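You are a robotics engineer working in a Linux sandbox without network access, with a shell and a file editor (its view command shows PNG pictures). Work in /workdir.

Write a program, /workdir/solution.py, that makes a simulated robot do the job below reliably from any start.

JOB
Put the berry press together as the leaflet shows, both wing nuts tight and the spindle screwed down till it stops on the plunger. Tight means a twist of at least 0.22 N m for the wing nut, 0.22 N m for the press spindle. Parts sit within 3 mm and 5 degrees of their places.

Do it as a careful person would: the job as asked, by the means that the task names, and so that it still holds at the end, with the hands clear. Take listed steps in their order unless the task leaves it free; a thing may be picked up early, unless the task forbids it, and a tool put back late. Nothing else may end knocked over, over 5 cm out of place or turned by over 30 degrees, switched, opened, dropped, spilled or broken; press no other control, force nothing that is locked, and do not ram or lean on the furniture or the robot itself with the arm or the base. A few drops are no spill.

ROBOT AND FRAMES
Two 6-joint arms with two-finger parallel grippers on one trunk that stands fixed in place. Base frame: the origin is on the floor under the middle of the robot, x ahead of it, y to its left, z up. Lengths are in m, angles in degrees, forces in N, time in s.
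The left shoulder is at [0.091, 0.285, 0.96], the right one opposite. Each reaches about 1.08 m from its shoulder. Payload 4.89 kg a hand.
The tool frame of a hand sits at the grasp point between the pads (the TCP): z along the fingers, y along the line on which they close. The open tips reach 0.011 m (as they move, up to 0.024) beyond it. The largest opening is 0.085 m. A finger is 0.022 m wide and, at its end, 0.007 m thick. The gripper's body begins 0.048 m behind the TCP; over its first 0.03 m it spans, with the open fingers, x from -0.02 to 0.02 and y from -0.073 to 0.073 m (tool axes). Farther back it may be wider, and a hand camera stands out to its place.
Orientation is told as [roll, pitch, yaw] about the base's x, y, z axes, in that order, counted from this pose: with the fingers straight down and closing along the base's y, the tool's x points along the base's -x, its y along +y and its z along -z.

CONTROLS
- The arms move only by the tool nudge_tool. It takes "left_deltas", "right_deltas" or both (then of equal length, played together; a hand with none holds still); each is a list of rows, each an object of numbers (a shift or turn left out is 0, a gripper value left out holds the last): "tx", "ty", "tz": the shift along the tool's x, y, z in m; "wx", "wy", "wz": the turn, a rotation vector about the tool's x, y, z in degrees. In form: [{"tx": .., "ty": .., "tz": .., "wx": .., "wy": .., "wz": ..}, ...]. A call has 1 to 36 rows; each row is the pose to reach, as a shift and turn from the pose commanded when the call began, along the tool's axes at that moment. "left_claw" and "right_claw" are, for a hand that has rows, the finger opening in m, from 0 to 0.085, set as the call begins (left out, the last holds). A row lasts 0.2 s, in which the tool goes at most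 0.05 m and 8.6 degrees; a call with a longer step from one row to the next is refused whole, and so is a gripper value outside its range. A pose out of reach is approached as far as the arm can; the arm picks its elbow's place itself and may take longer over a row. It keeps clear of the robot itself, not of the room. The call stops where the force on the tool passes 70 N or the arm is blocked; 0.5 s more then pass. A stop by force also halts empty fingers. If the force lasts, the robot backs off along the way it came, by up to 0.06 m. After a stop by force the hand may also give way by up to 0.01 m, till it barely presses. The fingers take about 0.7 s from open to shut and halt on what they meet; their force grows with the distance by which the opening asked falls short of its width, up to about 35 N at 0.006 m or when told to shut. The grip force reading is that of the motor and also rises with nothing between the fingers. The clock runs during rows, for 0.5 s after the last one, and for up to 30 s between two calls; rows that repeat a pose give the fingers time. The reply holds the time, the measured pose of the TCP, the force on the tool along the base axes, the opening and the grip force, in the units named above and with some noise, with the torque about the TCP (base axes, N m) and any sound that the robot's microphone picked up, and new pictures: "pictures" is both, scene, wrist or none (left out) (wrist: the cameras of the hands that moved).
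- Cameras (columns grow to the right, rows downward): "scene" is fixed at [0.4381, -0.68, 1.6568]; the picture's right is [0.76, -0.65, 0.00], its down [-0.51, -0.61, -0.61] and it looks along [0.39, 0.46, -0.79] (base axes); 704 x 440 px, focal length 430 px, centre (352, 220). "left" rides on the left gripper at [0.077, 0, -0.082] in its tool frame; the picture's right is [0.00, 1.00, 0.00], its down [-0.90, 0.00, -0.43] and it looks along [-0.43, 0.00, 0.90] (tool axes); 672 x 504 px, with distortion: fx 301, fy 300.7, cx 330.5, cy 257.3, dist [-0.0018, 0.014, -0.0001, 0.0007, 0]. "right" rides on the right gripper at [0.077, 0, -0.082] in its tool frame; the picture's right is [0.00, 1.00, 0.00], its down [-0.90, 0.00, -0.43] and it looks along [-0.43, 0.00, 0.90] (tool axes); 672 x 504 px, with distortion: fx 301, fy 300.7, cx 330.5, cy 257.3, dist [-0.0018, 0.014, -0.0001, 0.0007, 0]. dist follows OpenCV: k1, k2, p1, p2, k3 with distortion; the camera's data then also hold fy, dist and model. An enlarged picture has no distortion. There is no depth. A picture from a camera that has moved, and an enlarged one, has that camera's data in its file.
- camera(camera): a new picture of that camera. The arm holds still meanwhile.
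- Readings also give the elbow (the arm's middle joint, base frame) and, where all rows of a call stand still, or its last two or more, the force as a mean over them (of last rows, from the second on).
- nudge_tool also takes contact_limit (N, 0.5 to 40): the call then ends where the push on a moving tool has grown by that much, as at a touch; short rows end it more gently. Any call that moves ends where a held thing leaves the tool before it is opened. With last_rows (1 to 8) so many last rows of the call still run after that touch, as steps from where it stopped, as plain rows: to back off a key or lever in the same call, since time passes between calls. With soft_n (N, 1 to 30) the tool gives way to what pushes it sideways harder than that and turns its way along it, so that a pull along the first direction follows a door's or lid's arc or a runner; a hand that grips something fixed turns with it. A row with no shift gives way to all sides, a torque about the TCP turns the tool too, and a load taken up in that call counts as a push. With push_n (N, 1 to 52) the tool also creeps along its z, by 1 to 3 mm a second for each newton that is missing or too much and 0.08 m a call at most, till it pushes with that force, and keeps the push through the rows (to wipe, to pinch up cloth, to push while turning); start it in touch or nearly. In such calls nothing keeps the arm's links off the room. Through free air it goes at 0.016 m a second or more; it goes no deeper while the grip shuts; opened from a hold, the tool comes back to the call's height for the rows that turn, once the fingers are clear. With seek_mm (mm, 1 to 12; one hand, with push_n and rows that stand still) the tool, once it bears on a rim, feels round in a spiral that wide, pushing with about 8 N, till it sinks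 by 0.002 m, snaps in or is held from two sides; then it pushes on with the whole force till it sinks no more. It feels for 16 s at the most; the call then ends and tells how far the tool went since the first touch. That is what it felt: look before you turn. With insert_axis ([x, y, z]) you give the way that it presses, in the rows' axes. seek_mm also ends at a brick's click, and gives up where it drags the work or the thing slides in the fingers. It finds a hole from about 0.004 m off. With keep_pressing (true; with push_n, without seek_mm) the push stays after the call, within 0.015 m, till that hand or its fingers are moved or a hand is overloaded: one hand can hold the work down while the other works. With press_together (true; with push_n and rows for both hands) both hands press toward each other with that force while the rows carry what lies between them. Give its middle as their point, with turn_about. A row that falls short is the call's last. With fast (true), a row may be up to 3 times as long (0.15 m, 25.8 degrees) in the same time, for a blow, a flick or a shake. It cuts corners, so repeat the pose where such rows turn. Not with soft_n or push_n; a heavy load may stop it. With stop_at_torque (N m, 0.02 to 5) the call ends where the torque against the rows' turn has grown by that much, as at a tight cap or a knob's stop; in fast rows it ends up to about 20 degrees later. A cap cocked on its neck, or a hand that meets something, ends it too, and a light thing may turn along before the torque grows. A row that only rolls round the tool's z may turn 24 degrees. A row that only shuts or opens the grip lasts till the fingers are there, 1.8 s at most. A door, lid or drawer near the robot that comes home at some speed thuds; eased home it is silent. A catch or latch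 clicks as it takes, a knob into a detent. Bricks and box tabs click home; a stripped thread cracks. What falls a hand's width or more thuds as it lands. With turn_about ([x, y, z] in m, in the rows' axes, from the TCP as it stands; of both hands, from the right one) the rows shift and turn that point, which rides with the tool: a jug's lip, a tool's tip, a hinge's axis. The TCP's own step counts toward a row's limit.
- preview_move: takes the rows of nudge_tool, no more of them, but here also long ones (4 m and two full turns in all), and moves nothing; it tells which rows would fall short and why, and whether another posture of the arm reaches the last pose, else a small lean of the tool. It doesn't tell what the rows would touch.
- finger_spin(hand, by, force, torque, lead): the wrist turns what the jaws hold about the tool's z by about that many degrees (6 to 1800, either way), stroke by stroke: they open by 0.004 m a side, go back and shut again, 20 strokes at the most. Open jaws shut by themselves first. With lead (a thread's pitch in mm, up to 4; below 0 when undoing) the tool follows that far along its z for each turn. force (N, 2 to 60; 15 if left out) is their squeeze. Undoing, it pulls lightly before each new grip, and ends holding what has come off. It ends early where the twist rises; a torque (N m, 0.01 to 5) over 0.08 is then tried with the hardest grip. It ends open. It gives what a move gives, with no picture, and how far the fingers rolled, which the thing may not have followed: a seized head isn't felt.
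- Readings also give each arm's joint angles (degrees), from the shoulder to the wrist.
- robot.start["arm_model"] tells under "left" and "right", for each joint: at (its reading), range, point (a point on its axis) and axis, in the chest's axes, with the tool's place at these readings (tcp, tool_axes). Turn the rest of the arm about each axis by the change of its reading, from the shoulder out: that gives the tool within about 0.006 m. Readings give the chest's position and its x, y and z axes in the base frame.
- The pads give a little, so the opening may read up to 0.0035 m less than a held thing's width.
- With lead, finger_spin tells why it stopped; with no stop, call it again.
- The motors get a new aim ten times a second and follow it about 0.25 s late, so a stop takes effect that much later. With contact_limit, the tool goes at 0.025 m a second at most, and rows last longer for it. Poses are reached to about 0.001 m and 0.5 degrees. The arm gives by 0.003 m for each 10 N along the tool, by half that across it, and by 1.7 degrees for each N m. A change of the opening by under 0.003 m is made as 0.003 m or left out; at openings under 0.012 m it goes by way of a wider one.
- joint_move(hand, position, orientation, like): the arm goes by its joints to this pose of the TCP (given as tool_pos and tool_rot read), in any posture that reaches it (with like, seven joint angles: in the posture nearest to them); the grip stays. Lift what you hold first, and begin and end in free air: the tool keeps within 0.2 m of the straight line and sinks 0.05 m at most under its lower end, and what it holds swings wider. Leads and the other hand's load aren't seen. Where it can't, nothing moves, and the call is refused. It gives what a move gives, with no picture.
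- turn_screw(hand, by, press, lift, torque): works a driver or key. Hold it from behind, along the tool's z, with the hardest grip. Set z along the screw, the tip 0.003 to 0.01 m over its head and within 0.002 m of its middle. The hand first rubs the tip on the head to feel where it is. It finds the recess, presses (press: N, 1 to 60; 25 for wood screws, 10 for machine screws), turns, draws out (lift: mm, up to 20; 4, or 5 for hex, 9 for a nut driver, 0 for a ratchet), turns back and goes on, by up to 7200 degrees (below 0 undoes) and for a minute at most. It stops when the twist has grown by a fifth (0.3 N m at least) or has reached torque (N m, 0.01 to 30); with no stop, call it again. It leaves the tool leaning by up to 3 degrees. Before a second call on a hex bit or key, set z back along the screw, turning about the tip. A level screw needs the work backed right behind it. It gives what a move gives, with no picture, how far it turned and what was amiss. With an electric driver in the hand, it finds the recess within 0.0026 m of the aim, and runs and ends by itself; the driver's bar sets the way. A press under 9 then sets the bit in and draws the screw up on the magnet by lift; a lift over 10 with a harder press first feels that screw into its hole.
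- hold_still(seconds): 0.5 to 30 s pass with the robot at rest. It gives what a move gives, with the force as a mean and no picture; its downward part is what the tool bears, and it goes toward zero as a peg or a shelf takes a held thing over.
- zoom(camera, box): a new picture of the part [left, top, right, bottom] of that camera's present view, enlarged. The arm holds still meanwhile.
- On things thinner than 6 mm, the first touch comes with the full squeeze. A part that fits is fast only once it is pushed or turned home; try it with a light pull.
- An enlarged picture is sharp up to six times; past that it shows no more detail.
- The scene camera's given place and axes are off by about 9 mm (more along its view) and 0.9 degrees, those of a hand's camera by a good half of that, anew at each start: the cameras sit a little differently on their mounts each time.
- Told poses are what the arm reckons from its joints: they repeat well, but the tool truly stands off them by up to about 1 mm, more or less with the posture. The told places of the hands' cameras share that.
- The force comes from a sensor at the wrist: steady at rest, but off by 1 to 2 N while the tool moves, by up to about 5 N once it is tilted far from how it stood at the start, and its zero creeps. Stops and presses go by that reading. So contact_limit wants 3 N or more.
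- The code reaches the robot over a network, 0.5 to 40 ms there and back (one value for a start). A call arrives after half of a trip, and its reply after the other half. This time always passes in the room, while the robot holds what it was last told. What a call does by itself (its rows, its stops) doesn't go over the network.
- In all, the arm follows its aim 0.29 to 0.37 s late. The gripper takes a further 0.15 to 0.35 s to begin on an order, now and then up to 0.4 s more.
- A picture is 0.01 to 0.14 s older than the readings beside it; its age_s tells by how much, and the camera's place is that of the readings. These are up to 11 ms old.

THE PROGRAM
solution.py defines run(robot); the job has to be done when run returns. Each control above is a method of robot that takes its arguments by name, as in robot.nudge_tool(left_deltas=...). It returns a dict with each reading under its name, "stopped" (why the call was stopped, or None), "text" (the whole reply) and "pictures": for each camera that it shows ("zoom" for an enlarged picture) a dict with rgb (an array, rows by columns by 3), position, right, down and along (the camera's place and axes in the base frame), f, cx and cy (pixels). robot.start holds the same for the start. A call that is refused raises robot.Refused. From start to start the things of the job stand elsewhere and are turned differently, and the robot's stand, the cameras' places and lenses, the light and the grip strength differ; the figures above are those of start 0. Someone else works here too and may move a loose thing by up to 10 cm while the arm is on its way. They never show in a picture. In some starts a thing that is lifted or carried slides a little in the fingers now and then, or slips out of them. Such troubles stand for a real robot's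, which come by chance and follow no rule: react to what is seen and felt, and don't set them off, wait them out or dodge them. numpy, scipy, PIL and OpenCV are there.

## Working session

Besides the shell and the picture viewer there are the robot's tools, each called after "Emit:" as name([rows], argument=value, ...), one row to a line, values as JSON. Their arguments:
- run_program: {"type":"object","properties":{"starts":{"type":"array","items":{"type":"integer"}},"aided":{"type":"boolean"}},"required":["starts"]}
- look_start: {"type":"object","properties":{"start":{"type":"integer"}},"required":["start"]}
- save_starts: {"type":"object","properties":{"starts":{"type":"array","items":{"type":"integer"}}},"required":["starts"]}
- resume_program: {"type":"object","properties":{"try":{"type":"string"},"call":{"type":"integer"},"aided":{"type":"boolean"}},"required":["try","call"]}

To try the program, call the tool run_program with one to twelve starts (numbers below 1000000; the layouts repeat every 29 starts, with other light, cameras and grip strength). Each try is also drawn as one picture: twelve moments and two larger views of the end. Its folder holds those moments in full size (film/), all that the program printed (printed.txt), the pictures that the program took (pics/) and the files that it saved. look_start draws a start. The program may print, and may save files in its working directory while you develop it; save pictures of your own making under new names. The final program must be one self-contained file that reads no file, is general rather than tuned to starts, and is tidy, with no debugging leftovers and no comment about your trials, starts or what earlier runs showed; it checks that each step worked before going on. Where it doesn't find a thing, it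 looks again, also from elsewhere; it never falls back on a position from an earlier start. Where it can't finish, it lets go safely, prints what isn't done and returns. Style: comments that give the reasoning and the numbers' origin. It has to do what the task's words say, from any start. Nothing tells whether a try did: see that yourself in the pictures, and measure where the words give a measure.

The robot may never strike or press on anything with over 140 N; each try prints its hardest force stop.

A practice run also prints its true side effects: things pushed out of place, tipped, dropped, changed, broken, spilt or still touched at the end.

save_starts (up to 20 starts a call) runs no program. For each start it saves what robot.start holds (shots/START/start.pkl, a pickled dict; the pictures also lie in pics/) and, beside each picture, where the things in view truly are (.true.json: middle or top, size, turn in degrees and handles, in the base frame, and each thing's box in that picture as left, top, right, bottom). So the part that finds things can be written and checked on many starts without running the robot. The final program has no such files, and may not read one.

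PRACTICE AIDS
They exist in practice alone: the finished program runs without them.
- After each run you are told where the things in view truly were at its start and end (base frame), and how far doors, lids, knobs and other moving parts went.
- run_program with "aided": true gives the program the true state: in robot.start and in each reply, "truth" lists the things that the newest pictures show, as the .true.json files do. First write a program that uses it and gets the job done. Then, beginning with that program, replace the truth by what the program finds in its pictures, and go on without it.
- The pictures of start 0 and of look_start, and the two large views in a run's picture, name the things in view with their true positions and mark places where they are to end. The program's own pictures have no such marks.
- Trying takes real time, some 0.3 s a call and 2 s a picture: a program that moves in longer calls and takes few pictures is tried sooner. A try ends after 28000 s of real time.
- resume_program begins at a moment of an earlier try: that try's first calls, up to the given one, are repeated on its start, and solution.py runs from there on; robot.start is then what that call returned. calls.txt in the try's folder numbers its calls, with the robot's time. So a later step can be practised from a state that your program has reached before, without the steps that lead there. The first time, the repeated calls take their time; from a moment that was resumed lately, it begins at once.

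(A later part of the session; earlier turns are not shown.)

```bash
cd /workdir; sed -n 254,312p src/p7*; cat src/p2*
```

```text
    'stave': STAVE_EDGES + STAVE_FACES, 'hoop': HOOP_GRIPS, 'plunger': PLUNGER_GRIPS, 'crossbar': BAR_GRIPS,
    'spindle': SPINDLE_GRIPS,
    'wing nut': [low_grip(pose(2 * MM * UP), yaw, 2 * NUT_RADIUS, tilt, spare=6)
                 for yaw in (0, 180) for tilt in tilts(15, 30)] +
                [Grip((0, 0, WING_TIP), yaw, NUT_SPAN, 8, tilt, cost=2)
                 for yaw in (90, -90) for tilt in tilts(15, 30, 45)]}

# Where a part can be held however it lies: the point between the pads, the line along which they close, the width.
# For the nut these are its barrel and the pairs of opposite sides of its outline.
HOLDS = {
    'stave': [((0, 0, z), line, width) for z in (14, 32, 50, 68, 86) for line, width in ((X, 12), (Y, 22))],
    'hoop': [(57.5 * toward(a) + 7.5 * UP, toward(a), 23) for a in range(0, 360, 20)],
    'plunger': [((0, 0, z), toward(a), 37.6) for z in (45, 70, 95) for a in range(0, 180, 15)],
    'crossbar': [((x, 0, 7), Y, 30) for x in (0, 35, -35)] + [((x, 0, 7), UP, BAR_HEIGHT) for x in (30, -30)] +
                [((0, 0, 21), toward(a), 28) for a in range(0, 180, 30)],
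    'spindle': [((0, 0, z), toward(a), width) for z, width in ((48, 13), (62, 13), (85, 22)) for a in range(0, 180, 15)],
    'wing nut': [((0, 0, 6), Y, 2 * NUT_RADIUS), ((0, 0, WING_TIP), X, NUT_SPAN), ((0, 0, 11.7), UP, 23.5)] +
                [((side * x, 0, z), (side * across, 0, along), width) for side in (1, -1)
                 for x, z, across, along, width in ((0.5, 15.5, -0.914, 0.407, 40.3), (-3, 14, -0.656, 0.755, 36.3))]}


def any_grips(kind, T, table):
    """Grips from above on a part in any pose, at the ten holds that lie most level; deep and wide ones cost least."""
    grips = []
    for at, line, width in sorted(HOLDS[kind], key=lambda hold: round(abs(T[2, :3] @ hold[1]), 2))[:10]:
        point, line = carry(T, np.array(at) * MM), T[:3, :3] @ line
        if abs(line[2]) > 0.65:
            break
        # A nut rolls into place between level pads, and may turn between them to a narrower width.
        line, least = (unit(line * [1, 1, 0]), 10) if kind == 'wing nut' else (line, None)
        up = unit(UP - line * line[2])
        depths = {min(depth, (point[2] - table) / MM) for depth in (12, 9, 6, 3)}
        for depth in depths:
            frame = inv(T) @ pose(point - depth * MM * up, np.array([cross(line, up), line, up]).T)
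            cost = max(depths) - depth + 5 * abs(line[2])
            feels = kind == 'wing nut' and depth > (point[2] - table) / MM - 3
            grips += [low_grip(frame, yaw, width, tilt, spare=spare, least=least, feels=feels,
                               cost=cost + 3 * (4 - spare))
                      for yaw, tilt, spare in product((0, 180), tilts(15, 30, 45, 55), (4, 2))]
    part = [(SOLIDS[kind], np.eye(4))]
    return [grip for grip in grips if least_gap(carry(grip.pose, hand_skin(round(grip.opening / MM))), 0, part) > 0.7 * MM]


# ------------------------------------------------------------------------------------------------ handling

# How far a part is lifted to clear its holder, and from how high it is set into one: a slot is 18 mm deep, the
# spindle's block 36 mm.
LIFTS = {'stave': 28 * MM, 'spindle': 42 * MM, 'hoop': 20 * MM, 'plunger': 20 * MM, 'crossbar': 20 * MM,
         'wing nut': 20 * MM}
# Where a part is tried if it bears on a rim: two rings, spaced by about the play that the fits have.
PECKS = [0 * X] + [r * MM * toward(a + turn) for r, turn in ((1.3, 0), (2.5, 30)) for a in (0, 180, 60, 240, 120, 300)]

Move = namedtuple('Move', 'arm name grip goal drop')        # the part is lowered into its goal from `drop` above it


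class Hands(Eyes):
    """Taking, carrying and setting down."""

    def __init__(self, robot):
# ------------------------------------------------------------------------------------------------ the parts
# Sizes in mm, triangulated from hand camera pictures. A part's frame lies in the middle of its underside.

POST_X = 97                         # the posts, and the crossbar's holes, from the middle
RING_TOP, PAN_FLOOR, SHOULDER, POST_TOP = 62, 40, 180, 209          # heights over the table
PAN_RADIUS, SOCKET_RADIUS = 118, 56.6
RACK_FLOOR, RACK_TOP, SLOT_PITCH = 8, 26, 38
STAVE_LENGTH, HOOP_HEIGHT, PLUNGER_HEIGHT, SPINDLE_LENGTH = 100, 15, 116, 96
BAR_HEIGHT, BOSS_TOP = 14, 26
NUT_RADIUS, NUT_SPAN, WING_TIP = 9, 44, 16.8

WING = [(8, 2.5), (17.9, 7.8), (22, 16.8), (19.3, 23.5), (12, 22.6), (7.7, 13.5)]
POSTS = [rod(r, low, high, x=side * POST_X) for side in (1, -1)
         for r, low, high in ((8, PAN_FLOOR, SHOULDER), (4, SHOULDER, POST_TOP))]
POST_END = [rod(4, SHOULDER + BAR_HEIGHT, POST_TOP - 1.5), rod(4, POST_TOP - 1.5, POST_TOP, taper=0.75)]
PAN = [rod(PAN_RADIUS, 0, PAN_FLOOR), block(20, (-148, -110), (10, 50)), rod(PAN_RADIUS, PAN_FLOOR, 57, hole=112),
       rod(70, PAN_FLOOR, RING_TOP, hole=46)] + POSTS
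PAN_INSIDE = [rod(108, PAN_FLOOR, 57)]
RACK = [block(5 * SLOT_PITCH + 39, 40, (0, RACK_TOP)), block(5 * SLOT_PITCH + 68, 50, (0, RACK_FLOOR))]
HOOP = [rod(69, 0, HOOP_HEIGHT, hole=46), rod(46, 0, HOOP_HEIGHT, bore=True)]
PLUNGER = [rod(43.6, 0, 15.5), rod(18.8, 15.5, PLUNGER_HEIGHT - 5), rod(19.9, PLUNGER_HEIGHT - 5, PLUNGER_HEIGHT)]
BAR = [block(228, 30, (0, BAR_HEIGHT)), rod(14, BAR_HEIGHT, BOSS_TOP)] + \
      [rod(5, 0, BAR_HEIGHT, x=side * POST_X, bore=True) for side in (1, -1)]
NUT = [rod(NUT_RADIUS, 0, 12.6), rod(4.3, 0, 12.6, bore=True)] + \
      [Solid(np.array(WING) * [side, 1], -2.5, 2.5, place=ALONG_Y) for side in (1, -1)]
NUT_LYING = pose([0, 12 * MM, NUT_RADIUS * MM], 90 * X)     # on its barrel, with its middle over the origin
HANDLE = pose([0, 0, (SPINDLE_LENGTH - 9) * MM]) @ ALONG_X
SPINDLE = [rod(5.5, 0, 33), rod(6.5, 33, SPINDLE_LENGTH - 22.5), rod(11, SPINDLE_LENGTH - 22.5, SPINDLE_LENGTH),
           rod(4.4, -22, 22, place=HANDLE), rod(7.5, 22, 46, place=HANDLE), rod(7.5, -46, -22, place=HANDLE)]
SPINDLE_FOOT = 9                    # the spindle's tip over the table as it stands in its block
SPINDLE_BLOCK = [block(52, 52, (0, 45))]


def stave(place=np.eye(4)):
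    """Both ends are chamfered alike, so either may be the foot."""
    return [block(8, 18, (0, 3), place=place, taper=(12 / 8, 22 / 18)),
            block(12, 22, (3, STAVE_LENGTH - 3), place=place),
            block(12, 22, (STAVE_LENGTH - 3, STAVE_LENGTH), place=place, taper=(8 / 12, 18 / 22))]


def slot(k):
    return pose([(k - 2.5) * SLOT_PITCH * MM, 0, RACK_FLOOR * MM])


def socket(k):
    return spin(30 * k) @ pose([SOCKET_RADIUS * MM, 0, PAN_FLOOR * MM])


STAVE = stave()
SOLIDS = {'stave': STAVE, 'hoop': HOOP, 'plunger': PLUNGER, 'crossbar': BAR, 'wing nut': NUT, 'spindle': SPINDLE}
FULL_RACK = RACK + [solid for k in range(6) for solid in stave(slot(k))]


def kind_of(name):
    return name.rstrip(' 0123456789')


def tip_reach(opening):
    """How far the fingertips reach beyond the TCP: they swing on links of 57 mm."""
    return 24 * MM - 57 * MM * (1 - np.cos(np.arcsin(max(opening / 2 - 5 * MM, 0) / (57 * MM))))


@lru_cache(maxsize=None)
def gripper(opening_mm):
    """The hand in its tool frame: pads, pad carriers, links, palm, body, cable box and camera."""
    half, tip = opening_mm / 2, tip_reach(opening_mm * MM) / MM
    elbow = min(61 + half / 2, 74)
    solids = []
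    for side in (1, -1):
        link = np.array([(half, tip - 38), (half + 14, tip - 38), (half + 27, tip - 44), (elbow, -64), (elbow, -76),
                         (6, -88)]) * [side, 1]
        solids += [block(22, sorted((side * half, side * (half + 7))), (tip - 38, tip)),
                   block(19, sorted((side * (half + 7), side * (half + 14))), (tip - 45, tip - 7)),
                   Solid(cv2.convexHull(link.astype('f4'))[:, 0], -19, 19, place=ALONG_X)]
    return solids + [block(40, 86, (-100, -48)), rod(38, -190, -98), block((-56, -30), 36, (-124, -84)),
                     block((62, 101), 32, (-121, -85))]
```

```bash
cd /workdir; cat src/p8*
```

```text
# ------------------------------------------------------------------------------------------------ the job

WORK_REACH = 0.862                  # from its foot, the right arm reaches this far with upright fingers over a post
DRAG_LOSS = 10 * MM                 # a pull moves the pan this much less than the hand, as arm and fingers give
HOOP_SEAT = 128                     # the hoop's groove takes the top 12 mm of the staves
STROKE_END = 160                    # a stroke ends with the last joint at minus this angle
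TWIST = 0.36                        # N m: the 0.22 asked for, and a margin for the chatter and creep of the reading
ATTEMPTS = 12

# The grips for taking a part and for turning it, the opening and the rise that let the hand turn back, the pitch,
# the part's height over the table as it meets its thread and when it is home, and the drop from which it is put on.
Thread = namedtuple('Thread', 'takes grips opening rise pitch start seat drop')
NUT_THREAD = Thread(NUT_GRIPS, NUT_GRIPS, 56 * MM, 0, 1.25 * MM, 202 * MM, (SHOULDER + BAR_HEIGHT) * MM, 15 * MM)
SPINDLE_THREAD = Thread(SPINDLE_GRIPS, HUB_GRIPS, 38 * MM, 24 * MM, 3 * MM, 167.5 * MM,
                        (PAN_FLOOR + PLUNGER_HEIGHT) * MM, 50 * MM)
PAN_ANY_WAY = [rod(PAN_RADIUS, 0, POST_TOP)]                # the pan, while it isn't known where its posts are


def must(T, name):
    if T is None:
        raise Trouble(f'the {name} was not found')
    return T


def orient_pan(T, views):
    """The ring looks the same every 30 degrees; the posts and the spout tell which way the pan faces."""
    def shows(S, tone, points):
        total = 0.0
        for view in views:
            at = view.pixels(carry(S, np.array(points) * MM))[None]
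            total += (sample(view.tone(tone), at) * sample(open_share(view), at) * view.inside(at)).sum()
        return total

    posts = [(side * POST_X, 0, z) for side in (1, -1) for z in range(SHOULDER, POST_TOP, 3)]
    T = max((T @ spin(30 * k) for k in range(6)), key=lambda S: shows(S, 'metal', posts))
    return max((T, T @ spin(180)), key=lambda S: shows(S, 'red', [(0, -r, 40) for r in range(128, 146, 3)]))


class Job(Hands):
    """The leaflet's steps. Each can be begun again after a mishap."""

    def __init__(self, robot):
        super().__init__(robot)
        self.done = []                          # the parts that are built in

    def find_pan(self):
        """Finds the table's height and the pan, and calibrates the right camera on it; gives the survey."""
        arm, views = self.right, self.survey(self.right)
        arm.learn_wood(views, arm.base[2] - 0.2)
        # Only at the table's true height do all pictures put the thin hoop in one place and at its size.
        self.table = max(arm.base[2] - np.arange(0.14, 0.32, 0.01),
                         key=lambda z: best_match(plan_view(views, 'metal', z + HOOP_HEIGHT * MM), LOOKS['hoop'])[0])
        self.things['pan'] = (PAN_ANY_WAY, must(spot(views, 'pan', self.table), 'pan'))
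        T, close = self.calibrate(arm, ring_edges, self.at('pan'), RING_TOP * MM, 70 * MM, range(0, 30, 3), True)
        self.table = T[2, 3]
        for view in views:
            view.remount(arm.mount)
        self.things['pan'] = (PAN, orient_pan(T, views + close))
        return views

    def find_racks(self, views):
        """Finds the two racks of staves, and calibrates the left camera on the front one."""
        arm, yaws = self.left, (-2, -1, 0, 1, 2)
        for name in ('rack 0', 'rack 1'):
            self.things[name] = (FULL_RACK, must(spot(views, 'rack', self.table, self.room() > 35 * MM), 'rack'))
        front, rear = sorted(('rack 0', 'rack 1'), key=lambda name: self.at(name)[0, 3])
        edges_of = lambda name: lambda v, S: visible_edges(v, FULL_RACK, S, self.others(name, 'table'))
        T, close = self.calibrate(arm, edges_of(front), self.at(front), 60 * MM, 110 * MM, yaws, False)
        for view in views:
            view.remount(arm.mount)
        guesses = [pose([*self.at(rear)[:2, 3], T[2, 3]], T[:3, :3]) @ spin(a) for a in yaws]
        S = scan_edges(views, edges_of(rear), guesses, square(15 * MM, 1.5 * MM))
        S, quality, _ = fit_edges(views + close, edges_of(rear), S, FLAT)
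        log('rack', show(S), quality)  #dev
        if quality < 0.3:
            raise Trouble('the second rack was not found')
        arm.level += self.table - T[2, 3]
        arm.aim = shifted(arm.aim, (self.table - T[2, 3]) * UP)
        for name, rack in ((front, T), (rear, S)):
            self.things[name] = (RACK, shifted(rack, (self.table - rack[2, 3]) * UP))
        self.slots = [self.at(name) @ slot(k) for name in (front, rear) for k in range(6)]
        for k, T in enumerate(self.slots):
            self.place(f'stave {k}', T)

    def look_round(self):
        """Finds the table and all parts."""
        if self.things:
            self.park(self.busy)
            self.things = {}
        right = self.find_pan()
        left = self.survey(self.left)
        self.left.learn_wood(left, self.table)
        self.chart_table(right + left)
        self.find_racks(left)
        # Till the rest is known, the hands keep above the tallest of it, as if the table were that much higher.
        self.place('table', pose((self.table + PLUNGER_HEIGHT * MM) * UP))
        for name in ('hoop', 'crossbar', 'plunger', 'spindle', 'wing nut 0', 'wing nut 1'):
            if not (self.search(name, right + left)
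                    or self.search(name, self.survey(self.left) + self.survey(self.right))):
                raise Trouble(f'the {kind_of(name)} was not found')
            if name == 'spindle':
                self.things['block'] = (SPINDLE_BLOCK, shifted(upright(self.at(name)), -SPINDLE_FOOT * MM * UP))
        self.place('table', pose(self.table * UP))
        for name, (solids, T) in self.things.items(): name[:5] != 'stave' and log(name, show(T))  #dev

    def pan_edges(self, view, T):
        """The marks that the pan is measured by: its ring, or once the hoop hides that, its posts and what it bears."""
        built = {name: (self.things[name][0], inv(self.at('pan')) @ self.at(name)) for name in self.done}
        built.update({'posts': (POSTS, np.eye(4))} if built else {})
        hiding = lambda name: [(solids, T @ S) for other, (solids, S) in built.items() if other != name]
        if 'hoop' not in built:
            return ring_edges(view, T, hiding(None))
        marks = [(S, *visible_edges(view, solids, T @ S, hiding(name) + [(PAN[:4], T)]))
                 for name, (solids, S) in built.items() if name in ('posts', 'hoop', 'crossbar')]
        return np.vstack([carry(S, p) for S, p, _ in marks]), np.vstack([t @ S[:3, :3].T for S, _, t in marks])

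    def sight_pan(self):
        """Measures the pan afresh, and with it all that is built on it; tells whether it was found."""
        arm, old, views, signed = self.right, self.at('pan'), [], 'hoop' not in self.done
        target = old[:3, 3] + (RING_TOP if signed else HOOP_SEAT) * MM * UP
        self.things['pan'] = (PAN_ANY_WAY, old)
        try:
            for S in self.viewpoints(arm, target, 0.26):
                if len(views) < 3 and self.travel(arm, S, WIDE_OPEN):
                    views.append(arm.look(target, 0.15))
        finally:
            self.things['pan'] = (PAN, old)
        for span in (18 * MM, 105 * MM) if views else ():   # nudged by a hand, or moved by someone
            turns = [old @ spin(a) for a in range(-14, 16, 2)]
            T = scan_edges(views, self.pan_edges, turns, square(span, 1.5 * MM), signed)
            T, quality, _ = fit_edges(views, self.pan_edges, T, FLAT, signed=signed)
            log('pan', views[0].n, show(T), 'moved', ((T - old)[:3, 3] * 1000).round(1), round(quality, 2))  #dev
            if quality > sure('pan'):
                T = shifted(T, (self.table - T[2, 3]) * UP)
                self.place('pan', T if self.done else orient_pan(T, views))
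                for name in self.done:
                    self.place(name, T @ inv(old) @ self.at(name))
                return True
        return False

    def pan_reach(self, T):
        """How far from the right arm's foot the farthest work on the pan lies."""
        posts, foot = carry(T, np.outer([1, -1], POST_X * MM * X)), self.right.base
        return max(*flat_distance(posts, foot), flat_distance(T[:3, 3], foot) + SOCKET_RADIUS * MM)

    def drag_plan(self):
        """The shortest free pull that brings the pan in reach: the shut hand's poses at its ends, the pan's goal."""
        arm, T = self.right, self.at('pan')
        room, others, outline = self.room('pan'), self.others('pan', 'table'), carry(T, corners_of(PAN[:2]))

        def clearance(pull):
            return min(*(least_gap(*arm.body(S, 0), [(POSTS, T)]) for S in pull[:2]),
                       *(self.gap(arm, S, 0, ignore=['pan']) for S in pull[1:]))

        for length, aside in product(np.arange(0.02, 0.2, 0.01), tilts(12, 24, 36, 48, 60)):
            way = toward(arm.heading(T[:3, 3]) + 180 + aside)
            goal = shifted(T, length * way)
            if self.pan_reach(goal) > WORK_REACH - 8 * MM or room[cell_of(goal[:3, 3])] < (PAN_RADIUS - 3) * MM:
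                continue
            gaps = [least_gap(outline + s * way, 0, others) for s in np.linspace(0, length, 8)]
            if min(gaps) < min(12 * MM, gaps[0] - MM):
                continue
            # The shut fingers meet the ring's inner wall 33 mm from its middle, with their tips 8 mm over its floor.
            hook = T[:3, 3] + 33 * MM * way + (PAN_FLOOR * MM + 8 * MM + tip_reach(0)) * UP
            hooks = [arm.rolled(hook, -UP, roll) for roll in range(-150, 151, 15)]
            pull = max(([shifted(S, s * way) for s in (-10 * MM, 0, length + DRAG_LOSS)] for S in hooks), key=clearance)
            if clearance(pull) > 6 * MM and arm.reaches(backed(pull[0])):
                return pull[0], pull[2], goal
        raise Trouble('the pan is out of reach and hemmed in')

    def draw_pan_near(self):
        """Slides the pan along the table till the right hand reaches all of it with the fingers straight down."""
        arm = self.right
        for _ in range(4):
            if self.pan_reach(self.at('pan')) < WORK_REACH:
                return
            start, end, goal = self.drag_plan()
            log('DRAG', show(start), show(end))  #dev
            arm.claw(0)
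            if not self.travel(arm, backed(start)):
                raise Trouble('there is no free way to the pan')
            if arm.move(start, contact_limit=8):
                arm.move(end, shift=6 * MM)
                self.place('pan', shifted(goal, (arm.pose - end)[:3, 3] * [1, 1, 0]))
                arm.move(shifted(arm.aim, -15 * MM * unit((end - start)[:3, 3])))
            arm.move(shifted(arm.aim, (start[2, 3] + 0.2 - arm.aim[2, 3]) * UP))
            if not self.sight_pan():
                raise Trouble('the pan was not found')
        raise Trouble('the pan would not slide')

    def planner(self, name, grips, goals, drop):
        """A function that plans the right hand's move to one of the goals for a part at any pose."""
        return lambda T: self.plan(self.right, name, self.takes(self.right, name, T, grips), goals, drop)

    def sits(self, name, goal):
        """Whether a part is in its place. One picture tells that to 3 mm, and there is no other rest so near."""
        T = self.at(name)
        return np.linalg.norm((T - goal)[:3, 3]) < 5 * MM and angle_between(T[:3, 2], UP) < 5

    def install(self, name, grips, goals, drop, slack):
        self.locate(name)
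        if not self.sits(name, goals[0]):                   # a part that slips over its place may well drop into it
            self.transfer(self.prepare(name, self.planner(name, grips, goals, drop)), slack)
            if name in self.fallen or not self.sits(name, goals[0]):
                self.fallen[name] = goals[0]
                raise Trouble(f'the {kind_of(name)} does not sit in its place')
        self.place(name, goals[0])                          # its seat tells better where it is than one picture
        self.fallen.pop(name, None)
        self.done.append(name)

    def set_stave(self, k):
        """Fills a socket: with a fallen stave if there is one, else with the nearest that the right hand can take."""
        self.draw_pan_near()
        way = (STAVE_FACES if k % 6 else STAVE_EDGES, all_round(self.at('pan') @ socket(k), 180), 28 * MM)
        loose = sorted((name for name in self.things if kind_of(name) == 'stave' and name not in self.done),
                       key=lambda name: (name not in self.fallen, flat_distance(self.middle(name), self.right.base)))
        handy = (name for name in loose if name in self.fallen or self.planner(name, *way)(self.at(name)))
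        self.install(next(handy, loose[0]), *way, 12 * MM)  # on the ring, it would stop 22 mm short

    def set_on_axis(self, name, grips, height, step, drop, slack):
        """Puts a part on the pan's axis, `height` mm over the table; it fits turned by any multiple of `step`."""
        self.install(name, grips, all_round(self.at('pan') @ pose(height * MM * UP), step), drop, slack)

    def regrip(self, name, thread, look):
        """Lets go of a part on its thread, turns the hand back as far as the wrist goes and grips it again."""
        arm = self.right
        now = upright(arm.pose @ inv(self.held))
        self.place(name, pose([*self.at(name)[:2, 3], now[2, 3]], now[:3, :3]))
        arm.claw(thread.opening)
        self.held, self.fallen[name] = None, self.at(name)
        if thread.rise:
            clear = backed(arm.aim, thread.rise)
            over = backed(self.at(name) @ thread.grips[0].pose, thread.rise)[:3, 3]
            over = arm.rolled(over, -UP, arm.posture(clear)[1])
            arm.follow(arm.line(arm.aim, clear, 12 * MM) + arm.line(clear, over))
        if look:
            self.triangulate(arm, name, range(-90, 90, 6))  # the part may have lagged, or spun when let go
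        poses = [upright(self.at(name)) @ grip.pose for grip in thread.grips]
        T = max((S for S in poses if arm.reaches(S)), key=lambda S: arm.posture(S)[1])
        arm.roll(arm.posture(arm.aim)[1] - arm.posture(T)[1])
        if thread.rise:
            arm.settle(backed(T, thread.rise), 2 * MM)
            if not arm.move(T, contact_limit=6):
                raise Trouble(f'the hand was stopped at the {kind_of(name)}')
        arm.settle(T, 0.9 * MM)
        arm.claw(0)
        if not thread.grips[0].holds(arm):
            raise Trouble(f'the {kind_of(name)} is not on its thread')
        self.held = inv(upright(self.at(name))) @ arm.pose

    def tighten(self):
        """Turns on in small steps; tells whether the twist reached its mark."""
        arm = self.right
        zero = arm.twist()
        for turned in np.arange(0, arm.posture(arm.aim)[1] + STROKE_END, 2.5):
            arm.roll(2.5)
            if arm.torque[2] - zero > 0.75 * TWIST and arm.twist() - zero > TWIST:
                return True
            if turned % 60 == 57.5 and arm.twist() - zero < 0.06:           # it still runs free
                break
        return False

    def screw(self, name, thread):
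        """Screws the held part down, a stroke of the wrist at a time, till it is tight on its seat."""
        arm, firm, calm = self.right, False, False
        for stroke in range(int(3 * (thread.start - thread.seat) / thread.pitch) + 8):
            self.regrip(name, thread, look=not calm or stroke % 4 == 0)
            gap = self.at(name)[2, 3] - self.table - thread.seat
            log('STROKE', stroke, 'over seat %.1f' % (gap * 1000))  #dev
            if firm and gap < 3 * MM:
                firm = calm = False
                if self.tighten():
                    self.place(name, upright(arm.pose @ inv(self.held)))
                    self.let_go(thread.opening)
                    self.triangulate(arm, name, range(-30, 31, 6))  #dev
                    return
            else:
                before, step = arm.force, ROW_ROLL if gap > 2 * MM + thread.pitch else 10
                firm = not arm.roll(arm.posture(arm.aim)[1] + STROKE_END, step, thread.pitch, stop_at_torque=0.12)
                calm = not firm and np.linalg.norm(arm.force - before) < 5
        raise Trouble(f'the {kind_of(name)} did not come tight')

    def pinpoint(self, name):
        """Measures what a part is to be screwed to, from just over it; gives a point on its axis."""
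        arm = self.right
        if not self.travel(arm, arm.rolled(self.middle(name) + 65 * MM * UP, -UP, -60), WIDE_OPEN):
            raise Trouble(f'there is no free way to the {name}')
        self.triangulate(arm, name)
        return self.at(name)[:3, 3]

    def fasten(self, name, thread, onto):
        """Puts a part on the thread of the thing `onto`, unless it is there already, and screws it tight."""
        planner = lambda axis: self.planner(name, thread.takes, all_round(pose([*axis[:2], self.table + thread.start])),
                                            thread.drop)
        self.locate(name)
        T, axis = self.at(name), self.at(onto)[:3, 3]
        if flat_distance(T[:3, 3], axis) < 4 * MM and T[2, 2] > 0.98 and T[2, 3] > self.table + thread.seat - 4 * MM:
            self.place(name, upright(T))
            self.take(must(self.planner(name, thread.grips, [upright(T)], 0)(upright(T)), 'grip'), lift=False)
        else:
            self.prepare(name, planner(axis))
            self.take(must(planner(self.pinpoint(onto))(self.at(name)), 'grip'))
            self.seat(self.move.goal, thread.drop, thread.drop / 3)
        self.screw(name, thread)
        self.move = None
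        self.fallen.pop(name)
        self.done.append(name)

    def set_nut(self, k):
        self.things['post'] = (POST_END, self.at('pan') @ pose((1 - 2 * k) * POST_X * MM * X))
        try:
            self.fasten(f'wing nut {k}', NUT_THREAD, 'post')
        finally:
            del self.things['post']

    def recover(self, thorough):
        """After a mishap: frees the hand and measures the pan again, if `thorough` also what stands about."""
        self.empty_hand()
        if self.slots:
            self.sight_pan()
        for name in list(self.things) if thorough else ():
            if kind_of(name) in LOOKS.keys() - {'pan', 'rack'} and name not in self.done and name not in self.fallen:
                self.sight(name)

    def steps(self):
        # The staves by the posts come first, while the fingers still have room beside them. Each drop clears what the
        # part goes over or into, and each slack is about half of how far short it would stop on top of that.
        return [('finding the parts', self.look_round)] + \
               [(f'stave {n + 1}', partial(self.set_stave, k))
                for n, k in enumerate((0, 6, 1, 2, 3, 4, 5, 7, 8, 9, 10, 11))] + \
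               [('the hoop', partial(self.set_on_axis, 'hoop', HOOP_GRIPS, HOOP_SEAT, 30, 20 * MM, 6 * MM)),
                ('the plunger', partial(self.set_on_axis, 'plunger', PLUNGER_GRIPS, PAN_FLOOR, 30, 115 * MM, 12 * MM)),
                ('the crossbar', partial(self.set_on_axis, 'crossbar', BAR_GRIPS, SHOULDER, 180, 38 * MM, 12 * MM)),
                ('the first wing nut', partial(self.set_nut, 0)), ('the second wing nut', partial(self.set_nut, 1)),
                ('the spindle', partial(self.fasten, 'spindle', SPINDLE_THREAD, 'crossbar')),
                ('clearing the hands', lambda: self.park(self.busy))]


def run(robot):
    robot = Counted(robot)  #dev
    job, mishaps = Job(robot), (Trouble, ValueError, robot.Refused)     # ValueError: there was nothing to choose from
    steps = job.steps()
    for k, (name, step) in enumerate(steps):
        if skip(job, robot, k): continue  #dev
        for attempt in range(ATTEMPTS):
            try:
                if attempt:
                    job.recover(thorough=attempt % 3 == 2)
                step()
                break
            except mishaps as mishap:
                log('MISHAP', name, attempt, 'call', robot.n, mishap, '' if isinstance(mishap, Trouble) else traceback.format_exc())  #dev
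                print(f'At {name}: {mishap}.')
        else:
            for clear in (job.empty_hand, lambda: job.park(job.busy)):
                with suppress(*mishaps):
                    clear()
            print('Gave up. Not done:', ', '.join(name for name, _ in steps[k:-1]) or name)
            return
    print('The press is assembled.')
```

```bash
cd /workdir; cat src/p5* src/p6*
```

```text
# ------------------------------------------------------------------------------------------------ the arms

ROW_KEYS = ('tx', 'ty', 'tz', 'wx', 'wy', 'wz')
ROW_SHIFT, ROW_TURN, ROW_ROLL = 35 * MM, 8.0, 20.0          # a little under what a row may do
CAMERA = pose(np.array([76.88, -0.1, -81.56]) * MM, np.array([Y, [-.902, 0, -.431], [-.431, 0, .902]]).T)
UPPER_ARM, FOREARM, WRIST_SIDE, WRIST_AHEAD, WRIST_TO_TCP = 0.425, 0.392, 0.134, 0.1, 0.242    # from arm_model
STRETCH = 0.807                     # shoulder to wrist with the elbow still bent by 18 degrees
WIDE_OPEN = 85 * MM
ROLL_LIMIT = 168                    # the last joint stops at 172


def leaned(yaw, lean=0.0, heading=0.0):
    """A tool orientation: turned by yaw, then with the fingers swung by `lean` toward the bearing `heading`."""
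    return pose(turn=lean * toward(heading - 90)) @ spin(yaw) @ DOWN


@lru_cache(maxsize=None)
def hand_skin(opening_mm):
    return np.vstack([skin(gripper(opening_mm)[:6], 4 * MM), skin(gripper(opening_mm)[6:], 7 * MM)])


class Arm:
    """One arm: what it can reach, its motions and its camera."""

    def __init__(self, robot, side):
        self.robot, self.side = robot, side
        self.sign = 1 if side == 'right' else -1
        self.base = np.array([0.06, -0.42 * self.sign, robot.start['chest position'][2]])
        self.mount, self.wood, self.biases = np.zeros(6), None, []
        self.level = 0.0                    # added to all heights, so that both arms agree about the table's
        self.read(robot.start)
        self.aim = self.pose                # the pose last commanded

    def read(self, reply):
        value = lambda name: np.array(reply[f'{self.side}_{name}'], float)
        turn = Rotation.from_euler('xyz', value('tool_rot'), degrees=True).as_matrix()
        self.told = pose(value('tool_pos'), turn) @ DOWN
        self.width, self.force, self.torque = float(value('width')), value('ft_force'), value('wrist_torque')
        self.stopped = reply['stopped']
        self.reply = reply  #dev

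    @property
    def pose(self):
        """The tool's pose; its told place is off by up to 1 mm against the steadier one told with the pictures."""
        return shifted(self.told, (np.mean(self.biases, 0) if self.biases else 0) + self.level * UP)

    def heading(self, point):
        return bearing(point - self.base)

    def wrist(self, at, fingers):
        """The direction of the arm's plane, the wrist's outer joint, and the axis of that joint."""
        outer = at - WRIST_TO_TCP * fingers
        aside = np.degrees(np.arcsin(min(1.0, WRIST_SIDE / flat_distance(outer, self.base))))
        ahead = toward(self.heading(outer) - self.sign * aside)
        return ahead, outer, unit(cross(fingers, cross(UP, ahead)))

    def posture(self, T):
        """How far the arm is stretched at a tool pose, and the angle of its last joint."""
        ahead, outer, axis = self.wrist(T[:3, 3], T[:3, 2])
        inner = outer - WRIST_AHEAD * axis - self.base
        roll = np.degrees(np.arctan2(cross(axis, T[:3, 0]) @ T[:3, 2], -axis @ T[:3, 0]))
        return np.hypot(inner @ ahead, inner[2]), roll

    def reaches(self, T):
        stretch, roll = self.posture(T)
        ahead, _, axis = self.wrist(T[:3, 3], T[:3, 2])
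        # The wrist is singular when the fingers point across the arm's plane.
        return 0.3 < stretch < STRETCH and abs(roll) < ROLL_LIMIT and abs(cross(UP, ahead) @ T[:3, 2]) < 0.85

    def rolled(self, at, fingers, roll):
        """The tool pose with the last joint at the angle `roll`."""
        _, _, axis = self.wrist(at, fingers)
        x = -pose(turn=-roll * fingers)[:3, :3] @ axis
        return pose(at, np.array([x, cross(fingers, x), fingers]).T)

    def line(self, a, b, shift=ROW_SHIFT, turn=ROW_TURN):
        """Poses along the straight way from a to b, turning so that the last joint stays inside its range."""
        rolls = self.posture(a)[1], self.posture(b)[1]
        sweep = np.hypot(abs(rolls[1] - rolls[0]) + abs(self.heading(a[:3, 3]) - self.heading(b[:3, 3])),
                         angle_between(a[:3, 2], b[:3, 2]))
        count = int(max(np.linalg.norm(b[:3, 3] - a[:3, 3]) / shift, sweep / turn)) + 1
        mix = lambda u, v, k: u + (v - u) * k / count
        while True:
            poses = [self.rolled(mix(a[:3, 3], b[:3, 3], k), unit(mix(a[:3, 2], b[:3, 2], k)), mix(*rolls, k))
                     for k in range(count + 1)]
            if max(np.linalg.norm(rotvec(inv(u) @ v)) for u, v in zip(poses, poses[1:])) <= turn:
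                return poses[1:]
            count += 1 + count // 5

    def body(self, T, opening, load=None):
        """Balls (middles, radii) that cover the hand, its load, the wrist and the forearm."""
        ahead, outer, axis = self.wrist(T[:3, 3], T[:3, 2])
        inner = outer - WRIST_AHEAD * axis
        root = inner - self.sign * WRIST_SIDE * cross(UP, ahead)
        span = min(np.linalg.norm(root - self.base), UPPER_ARM + FOREARM - MM)
        along = (span ** 2 + UPPER_ARM ** 2 - FOREARM ** 2) / (2 * span)
        out = unit(root - self.base)
        elbow = self.base + along * out + np.sqrt(UPPER_ARM ** 2 - along ** 2) * cross(out, cross(UP, ahead))
        links = np.vstack([np.linspace(a, b, n) for a, b, n in
                           ((outer + 0.04 * T[:3, 2], outer, 2), (outer, inner, 4), (inner, root, 5), (root, elbow, 12))])
        points = hand_skin(round(opening / MM))
        points = carry(T, points if load is None else np.vstack([points, load]))
        return np.vstack([points, links]), np.r_[np.zeros(len(points)), np.full(len(links), 55 * MM)]

    def play(self, poses, claw=None, **options):
        """One call of nudge_tool, a row for each pose."""
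        rows, turn = [], np.zeros(3)
        for T in poses:
            step, last = inv(self.aim) @ T, turn
            turn = rotvec(step)
            if np.linalg.norm(turn - last) > 180:           # past half a revolution the turn goes on counting
                turn = turn - 360 * unit(turn)
            rows.append(dict(zip(ROW_KEYS, map(float, np.r_[step[:3, 3], turn]))))
        call = {f'{self.side}_deltas': rows}
        if claw is not None:
            call[f'{self.side}_claw'] = float(np.clip(claw, 0, WIDE_OPEN))
        self.read(self.robot.nudge_tool(**call, **options))
        self.aim = self.pose if self.stopped else poses[-1]
        log_arm(self, poses[-1], claw, options)  #dev

    def follow(self, poses, claw=None, **options):
        """Plays any number of poses; tells whether it got through without a stop."""
        poses = poses + poses[-1:]                          # the repeated row lets the arm catch up
        for first in range(0, len(poses), 36):
            self.play(poses[first:first + 36], claw, **options)
            if self.stopped:
                return False
        # Rows count from the pose last commanded, which is not told. Reckoning it from the rows drifts, and the
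        # measured pose scatters about it by 0.3 mm: halfway between the two is better than either. A miss far
        # beyond that scatter means that the reckoning was lost while something held the hand.
        miss = inv(self.aim) @ self.pose
        share = 1.0 if np.linalg.norm(miss[:3, 3]) > 1.3 * MM else 0.5
        self.aim = self.aim @ pose(miss[:3, 3] * share, rotvec(miss) * share)
        return True

    def move(self, T, claw=None, shift=ROW_SHIFT, **options):
        return self.follow(self.line(self.aim, T, shift), claw, **options)

    def settle(self, T, within=0.6 * MM):
        """Closes in on a pose in free air; the joints stick a little, so that may take a few goes."""
        for _ in range(3):
            miss = inv(self.pose) @ T
            if np.linalg.norm(miss[:3, 3]) < within and np.linalg.norm(rotvec(miss)) < 0.6:
                break
            self.move(T)

    def roll(self, by, step=ROW_ROLL, pitch=0.0, **options):
        """Rolls the tool about its fingers, clockwise as seen from the wrist, and follows a thread of that pitch."""
        angles = np.linspace(0, by, int(abs(by) / step) + 2)[1:]
        return self.follow([self.aim @ pose(a / 360 * pitch * UP, a * UP) for a in angles], **options)

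    def claw(self, opening):
        """Opens or shuts the fingers; a lone row that stands still lasts till they are there."""
        self.play([self.aim], opening)

    def touch_down(self):
        """Lowers the fingertips onto what is just under them, in steps: the force reads true only at rest."""
        self.play([self.aim] * 2)
        before, start = self.force[2], self.aim
        for depth in range(1, 9):
            self.play([shifted(start, -depth * MM * UP)] * 3)
            if self.force[2] - before > 1.5:
                break

    def twist(self):
        """The twist about the vertical. A seated thread makes it chatter, so this is the middle one of five."""
        readings = []
        for _ in range(5):
            self.read(self.robot.hold_still(seconds=0.5))
            readings.append(self.torque[2])
        log('twist', readings)  #dev
        return np.median(readings)

    def learn_wood(self, views, table):
        self.wood = wood_colour(views, table)
        for view in views:
            view.wood = self.wood

    def look(self, target=None, radius=None):
        """A picture from where the hand is: the whole view, or enlarged about a ball at `target`."""
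        if target is None:
            picture = self.robot.camera(camera=self.side)['pictures'][self.side]
        else:
            x, y, depth = carry(inv(self.pose @ CAMERA @ pose(self.mount[:3], self.mount[3:])), target)
            half = np.clip(301 * radius / depth * np.sqrt(1 + (x * x + y * y) / depth ** 2), 42, 252)
            u = np.clip(330.5 + 301 * x / depth, half * 4 / 3, 672 - half * 4 / 3)
            v = np.clip(257.3 + 301 * y / depth, half, 504 - half)
            box = [int(k) for k in (u - half * 4 / 3, v - half, u + half * 4 / 3, v + half)]
            picture = self.robot.zoom(camera=self.side, box=box)['pictures']['zoom']
        before = self.pose
        self.biases = self.biases[-7:] + [picture['position'] - carry(self.told, CAMERA[:3, 3])]
        self.aim = shifted(self.aim, (self.pose - before)[:3, 3])
        picture['position'] = picture['position'] + self.level * UP
        view = View(picture, (gripper(round(max(self.width, 0) / MM))[:7], self.pose), self.mount, self.wood)
        keep(self, picture, view)  #dev
        return view


# ------------------------------------------------------------------------------------------------ the bench

class Bench:
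    """What is known about the table and the things on it, and how the hands get about among them."""

    def __init__(self, robot):
        self.left, self.right = Arm(robot, 'left'), Arm(robot, 'right')
        self.table, self.top = None, None       # the table's height, and the map's cells that belong to it
        self.things = {}                        # name: (solids, pose)
        self.busy = self.left                   # the arm that is over the table

    def at(self, name):
        return self.things[name][1]

    def place(self, name, T):
        self.things[name] = (self.things[name][0] if name in self.things else SOLIDS[kind_of(name)], T)

    def middle(self, name):
        solids, T = self.things[name]
        return carry(T, middle_of(solids))

    def others(self, *names):
        return [thing for name, thing in self.things.items() if name not in names]

    def gap(self, arm, T, opening, load=None, ignore=()):
        return least_gap(*arm.body(T, opening, load), self.others(*ignore))

    def free(self, arm, poses, opening, need, load=None, ignore=()):
        return all(arm.reaches(T) for T in poses) and all(self.gap(arm, T, opening, load, ignore) > need for T in poses)

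    def waypoints(self, arm, start, goal, span):
        """Columns of poses over and round both ends of a way, and round the pan, which is what most ways pass.

        Gives the poses, and which pairs of them may be joined: in a column, on a level, or near the same end.
        """
        a, b = start[:3, 3], goal[:3, 3]
        near = [(0, 0), (0.07, 0), (0.14, 0), (0.07, 70), (0.07, -70), (0.07, 140), (0.07, -140)]
        columns = [(p + r * toward(arm.heading(p) + 180 + aside), share) for p, share in ((a, 0), (b, 1)) for r, aside in near]
        if 'pan' in self.things:
            pan = self.at('pan')[:3, 3]
            ring = [pan + (PAN_RADIUS * MM + span + 20 * MM) * toward(bearing(b - pan) + k) for k in range(0, 360, 30)]
            columns += [(p, flat_distance(p, a) / (flat_distance(p, a) + flat_distance(p, b))) for p in ring]
        low, high = sorted((a[2], b[2]))
        levels = np.r_[low + np.array([0, 15, 30, 55, 85, 120, 160, 205, 255, 310, 370]) * MM, high + np.array([0, 25]) * MM]
        levels = levels[levels < max(high + MM, arm.base[2] + 0.28)]
        rolls = arm.posture(start)[1], arm.posture(goal)[1]
        nodes = [(start, 0, a[2], 0), (goal, len(near), b[2], 1)]
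        for (k, (p, share)), z in product(enumerate(columns), levels):
            fingers = unit(start[:3, 2] * (1 - share) + goal[:3, 2] * share)
            T = arm.rolled([*p[:2], z], fingers, rolls[0] * (1 - share) + rolls[1] * share)
            if arm.reaches(T):
                nodes.append((T, k, z, share))
        poses, column, level, share = (np.array(values) for values in zip(*nodes))
        same = lambda values: values[:, None] == values
        joined = same(column) | same(level) | same(share)
        joined[0, 1] = joined[1, 0] = True
        return poses, joined

    def hazard(self):
        """How bad it is to lose a part over each cell of the map: on other things, into the pan, or off the table."""
        ramp = lambda distance, safe: np.clip(1 - distance / safe, 0, 1)
        pan = flat_distance(MAP, self.at('pan')[:3, 3])
        return 3 * ramp(self.room(), 50 * MM) + 15 * ramp(self.room(*self.things), 60 * MM) \
            + 8 * (pan < PAN_RADIUS * MM + 10 * MM) + 20 * (pan < 50 * MM)

    def route(self, arm, start, goal, opening, load=None):
        """Rows along the cheapest free way from start to goal, or None.

        A load is carried low and over bare table, where a fall does the least harm. The legs are only checked for
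        room once they are part of the cheapest way.
        """
        span = 0.08 if load is None else flat_distance(carry(goal, load), goal[:3, 3]).max()
        poses, joined = self.waypoints(arm, start, goal, span)
        turns = np.einsum('aij,bij->ab', poses[:, :3, :3], poses[:, :3, :3])
        costs = np.hypot(np.linalg.norm(poses[:, None, :3, 3] - poses[:, :3, 3], axis=-1), 0.05 * np.sqrt(abs(3 - turns)))
        if load is not None:
            places = np.array([[*carry(T, load.mean(0))[:2], carry(T, load)[:, 2].min()] for T in poses])
            on_way = np.linspace(places[:, None], places[None], 9)[1::2]
            costs *= 1 + (self.hazard()[cell_of(on_way)] + (on_way[..., 2] - self.table) / 0.06).mean(0)
        costs = np.where(joined, costs + 0.04, np.inf)      # each corner costs a little
        ends = [(T[:3, 3], self.gap(arm, T, opening, load) - 1.5 * MM) for T in (start, goal)]

        def toll(T):
            """What it costs to pass a pose. A hand that sets out or ends close to something may be as close nearby."""
            gap = self.gap(arm, T, opening, load) if arm.posture(T)[0] < STRETCH + 5 * MM else -np.inf
            wanted = min(12 * MM, *(least + np.linalg.norm(T[:3, 3] - p) / 25 for p, least in ends))
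            return 0 if gap > wanted else 0.5 if gap > min(4 * MM, *(least for _, least in ends)) else np.inf

        checked = {0, 1}
        for _ in range(1500):
            lengths, before = dijkstra(costs, indices=0, return_predecessors=True)
            if np.isinf(lengths[1]):
                break
            path = [1]
            while path[0] != 0:
                path.insert(0, int(before[path[0]]))
            legs = list(zip(path, path[1:]))
            new = next((item for item in path + legs if item not in checked), None)
            if new is None:                                 # the arm lags and would cut the corners, so it rests a row
                load is not None and log('   way', len(checked), '%.2f' % lengths[1], *[(poses[i][:3, 3] * 1000).round() for i in path])  #dev
                return [T for i, j in legs for T in arm.line(poses[i], poses[j]) + [poses[j]]][:-1]
            checked.add(new)
            if new in legs:
                line, most = arm.line(poses[new[0]], poses[new[1]], 8 * MM, 6.0), 0
                for T in line[4::8] + line:                 # a coarse look first finds most obstacles sooner
                    most = max(most, toll(T))
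                    if np.isinf(most):
                        break
                costs[new] += most
            else:
                costs[:, new] += toll(poses[new])
        return None

    def travel(self, arm, goal, opening=None, load=None):
        """Takes the hand to a pose; tells whether there was a free way. Only one arm is over the table at a time."""
        if self.busy not in (arm, None):
            other, self.busy = self.busy, None
            self.park(other)
        self.busy = arm
        # The fingers are slow, so they narrow before the way and widen after it.
        if opening is not None and opening < arm.width - 3 * MM:
            arm.claw(opening)
        rows = self.route(arm, arm.aim, goal, max(arm.width, 0), load)
        if rows is None:
            log('no route', show(arm.pose), show(goal))  #dev
            return False
        if not arm.follow(rows):
            raise Trouble(f'the {arm.side} arm was stopped: {arm.stopped}')
        if opening is not None and opening > arm.width + 3 * MM:
            arm.claw(opening)
        return True

    def park(self, arm):
        """Takes a hand out of the other's way, to its own side in front of the table."""
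        rest = shifted(DOWN, [0.42, -0.62 * arm.sign, arm.base[2] - 0.02])
        if np.linalg.norm((arm.pose - rest)[:3, 3]) > 20 * MM and not self.travel(arm, rest):
            raise Trouble(f'the {arm.side} arm found no way back')

    def survey(self, arm):
        """Two rows of overlapping pictures of the arm's half of the table, from 0.1 m over the shoulders."""
        views = []
        lanes = np.arange(-0.68, 0, 0.22) if arm is self.right else np.arange(0.44, -0.1, -0.22)
        for x, lean, ys in ((0.72, 0, lanes), (0.80, 15, lanes[::-1])):
            for y in ys:
                goal = shifted(leaned(0, lean), [x, y, arm.base[2] + 0.1])
                if self.travel(arm, goal, WIDE_OPEN):
                    views.append(arm.look())
        return views

    def chart_table(self, views):
        """The table is the largest patch of wood in sight, and square to the robot; what is large and pale on it is the leaflet."""
        def patches(tone, least_width):
            solid = cv2.morphologyEx((plan_view(views, tone, self.table) > 0.6).astype('u1'), cv2.MORPH_OPEN,
                                     np.ones((round(least_width / CELL),) * 2))
            count, labels = cv2.connectedComponents(solid)
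            return [labels == k for k in range(1, count)]

        wood = max(patches('table', 30 * MM), key=np.sum)
        front = np.median(MAP_X[wood.argmax(0)][wood.any(0)])
        right, left = (np.median(MAP_Y[::way][wood[:, ::way].argmax(1)][wood.any(1)]) for way in (1, -1))
        self.top = (MAP[..., 0] > front) & (MAP[..., 1] > right) & (MAP[..., 1] < left)
        outline = block((front / MM, MAP_X[-1] / MM), (right / MM, left / MM), (-60, 0))
        self.things['table'] = ([outline], pose(self.table * UP))
        inner = cv2.erode(self.top.astype('u1'), np.ones((25, 25))) > 0
        pale = sorted((MAP[patch & inner][:, :2] for patch in patches('metal', 38 * MM)), key=len, reverse=True)
        pale = [p for p in pale if len(p) * CELL ** 2 > 0.003 and flat_distance(p.mean(0), pale[0].mean(0)) < 0.35]
        if pale:
            # The leaflet stands 0.26 m high and leans away; a wall on its foot line is on the safe side.
            hull = cv2.approxPolyDP(cv2.convexHull((np.vstack(pale) / MM).astype('f4')), 4, True)
            self.things['leaflet'] = ([Solid(hull[:, 0], 0, 260)], pose(self.table * UP))

    def room(self, *ignore):
        """For each cell of the map, how far it is from the table's edge and from all that stands on the table."""
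        vacant = self.top.astype('u1')
        for solids, T in self.others('table', *ignore):
            for solid in solids:
                cells = (carry(T, solid.corners) - MAP[0, 0])[:, 1::-1] / CELL
                cv2.fillConvexPoly(vacant, cv2.convexHull(cells.round().astype('i4')), 0)
        return cv2.distanceTransform(vacant, cv2.DIST_L2, 5) * CELL

    def viewpoint(self, arm, target, distance, yaw, lean, heading):
        """The tool pose that shows the target 16 degrees over the picture's middle, well clear of the fingers."""
        T = leaned(yaw, lean, heading)
        sight = (T @ CAMERA @ pose(turn=16 * X))[:3, 2]
        return shifted(T, target - distance * sight - carry(T, CAMERA[:3, 3]))

    def viewpoints(self, arm, target, distance):
        """Poses to look at a target from, the steepest first; each from another side than the one before."""
        heading = arm.heading(target)
        for lean in (0, 12, 24, 36, 48):
            for roll in (0, 70, -70, 140, -140):
                for farther in (0, 0.05, 0.1, 0.15):
                    T = self.viewpoint(arm, target, distance + farther, heading + roll, lean, heading)
                    if self.free(arm, [T], WIDE_OPEN, 20 * MM):
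                        yield T
                        break

    def circle(self, arm, target, distance):
        """Takes the camera round a target, stopping at up to six places that see it from well different sides."""
        heading = arm.heading(target)
        for roll, lean, aside in ((-150, 0, 0), (-75, 25, -70), (0, 0, 0), (0, 35, 0), (75, 25, 70), (150, 0, 0)):
            for more, farther in product((0, 10, 20, 30), (0, 0.05, 0.1)):
                swing = lean * toward(heading + aside) + more * toward(heading)
                T = self.viewpoint(arm, target, distance + farther, heading + roll, np.linalg.norm(swing), bearing(swing))
                if self.free(arm, [T], WIDE_OPEN, 20 * MM) and self.travel(arm, T, WIDE_OPEN):
                    yield
                    break

    def calibrate(self, arm, edges_of, guess, height, radius, yaws, signed):
        """Finds how the camera sits on the hand, from pictures of one thing from several sides; gives its pose."""
        target, views, singles = guess[:3, 3] + height * UP, [], []
        for _ in self.circle(arm, target, 0.26):
            view = arm.look(target, radius + 15 * MM)
            rough = scan_edges([view], edges_of, [guess @ spin(a) for a in yaws], square(24 * MM, 1.5 * MM), signed)
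            T, quality, _ = fit_edges([view], edges_of, rough, [3 * MM] * 3 + [1, 1, 2], signed=signed)
            log('cal', view.n, show(T), round(quality, 2))  #dev
            if quality > 0.4:
                views.append(view)
                singles.append(T)
                guess, yaws = pose(guess[:3, 3], spin(bearing(T[:3, 0]))[:3, :3]), (0,)
        if len(views) < 4:
            raise Trouble(f'the {arm.side} camera could not be calibrated')
        # First make the single fits agree, then fit all edges together.
        marks = [edges_of(view, T)[0][::5] for view, T in zip(views, singles)]
        shown = [view.pixels(carry(T, points)) for view, T, points in zip(views, singles, marks)]
        scale = np.array([5 * MM] * 3 + [0.01, 0.01, 2] + MOUNT_DOUBT)

        def misses(z):
            T = nudged(guess, z * scale, np.eye(3))
            for view in views:
                view.remount((z * scale)[6:])
            return np.concatenate([(v.pixels(carry(T, p)) - s).ravel() for v, p, s in zip(views, marks, shown)] + [z])

        step = least_squares(misses, np.zeros(12), loss='soft_l1').x * scale
        T, quality, arm.mount = fit_edges(views, edges_of, nudged(guess, step * [1, 1, 1, 0, 0, 1, 0, 0, 0, 0, 0, 0], np.eye(3)),
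                                          [3 * MM] * 3 + [0, 0, 1], reach=1 * MM, mount=step[6:], signed=signed)
        log('calibrated', arm.side, show(T), round(quality, 2), arm.mount * [1e3, 1e3, 1e3, 1, 1, 1])  #dev
        if quality < 0.4:
            raise Trouble(f'the {arm.side} camera could not be calibrated')
        return T, views
```

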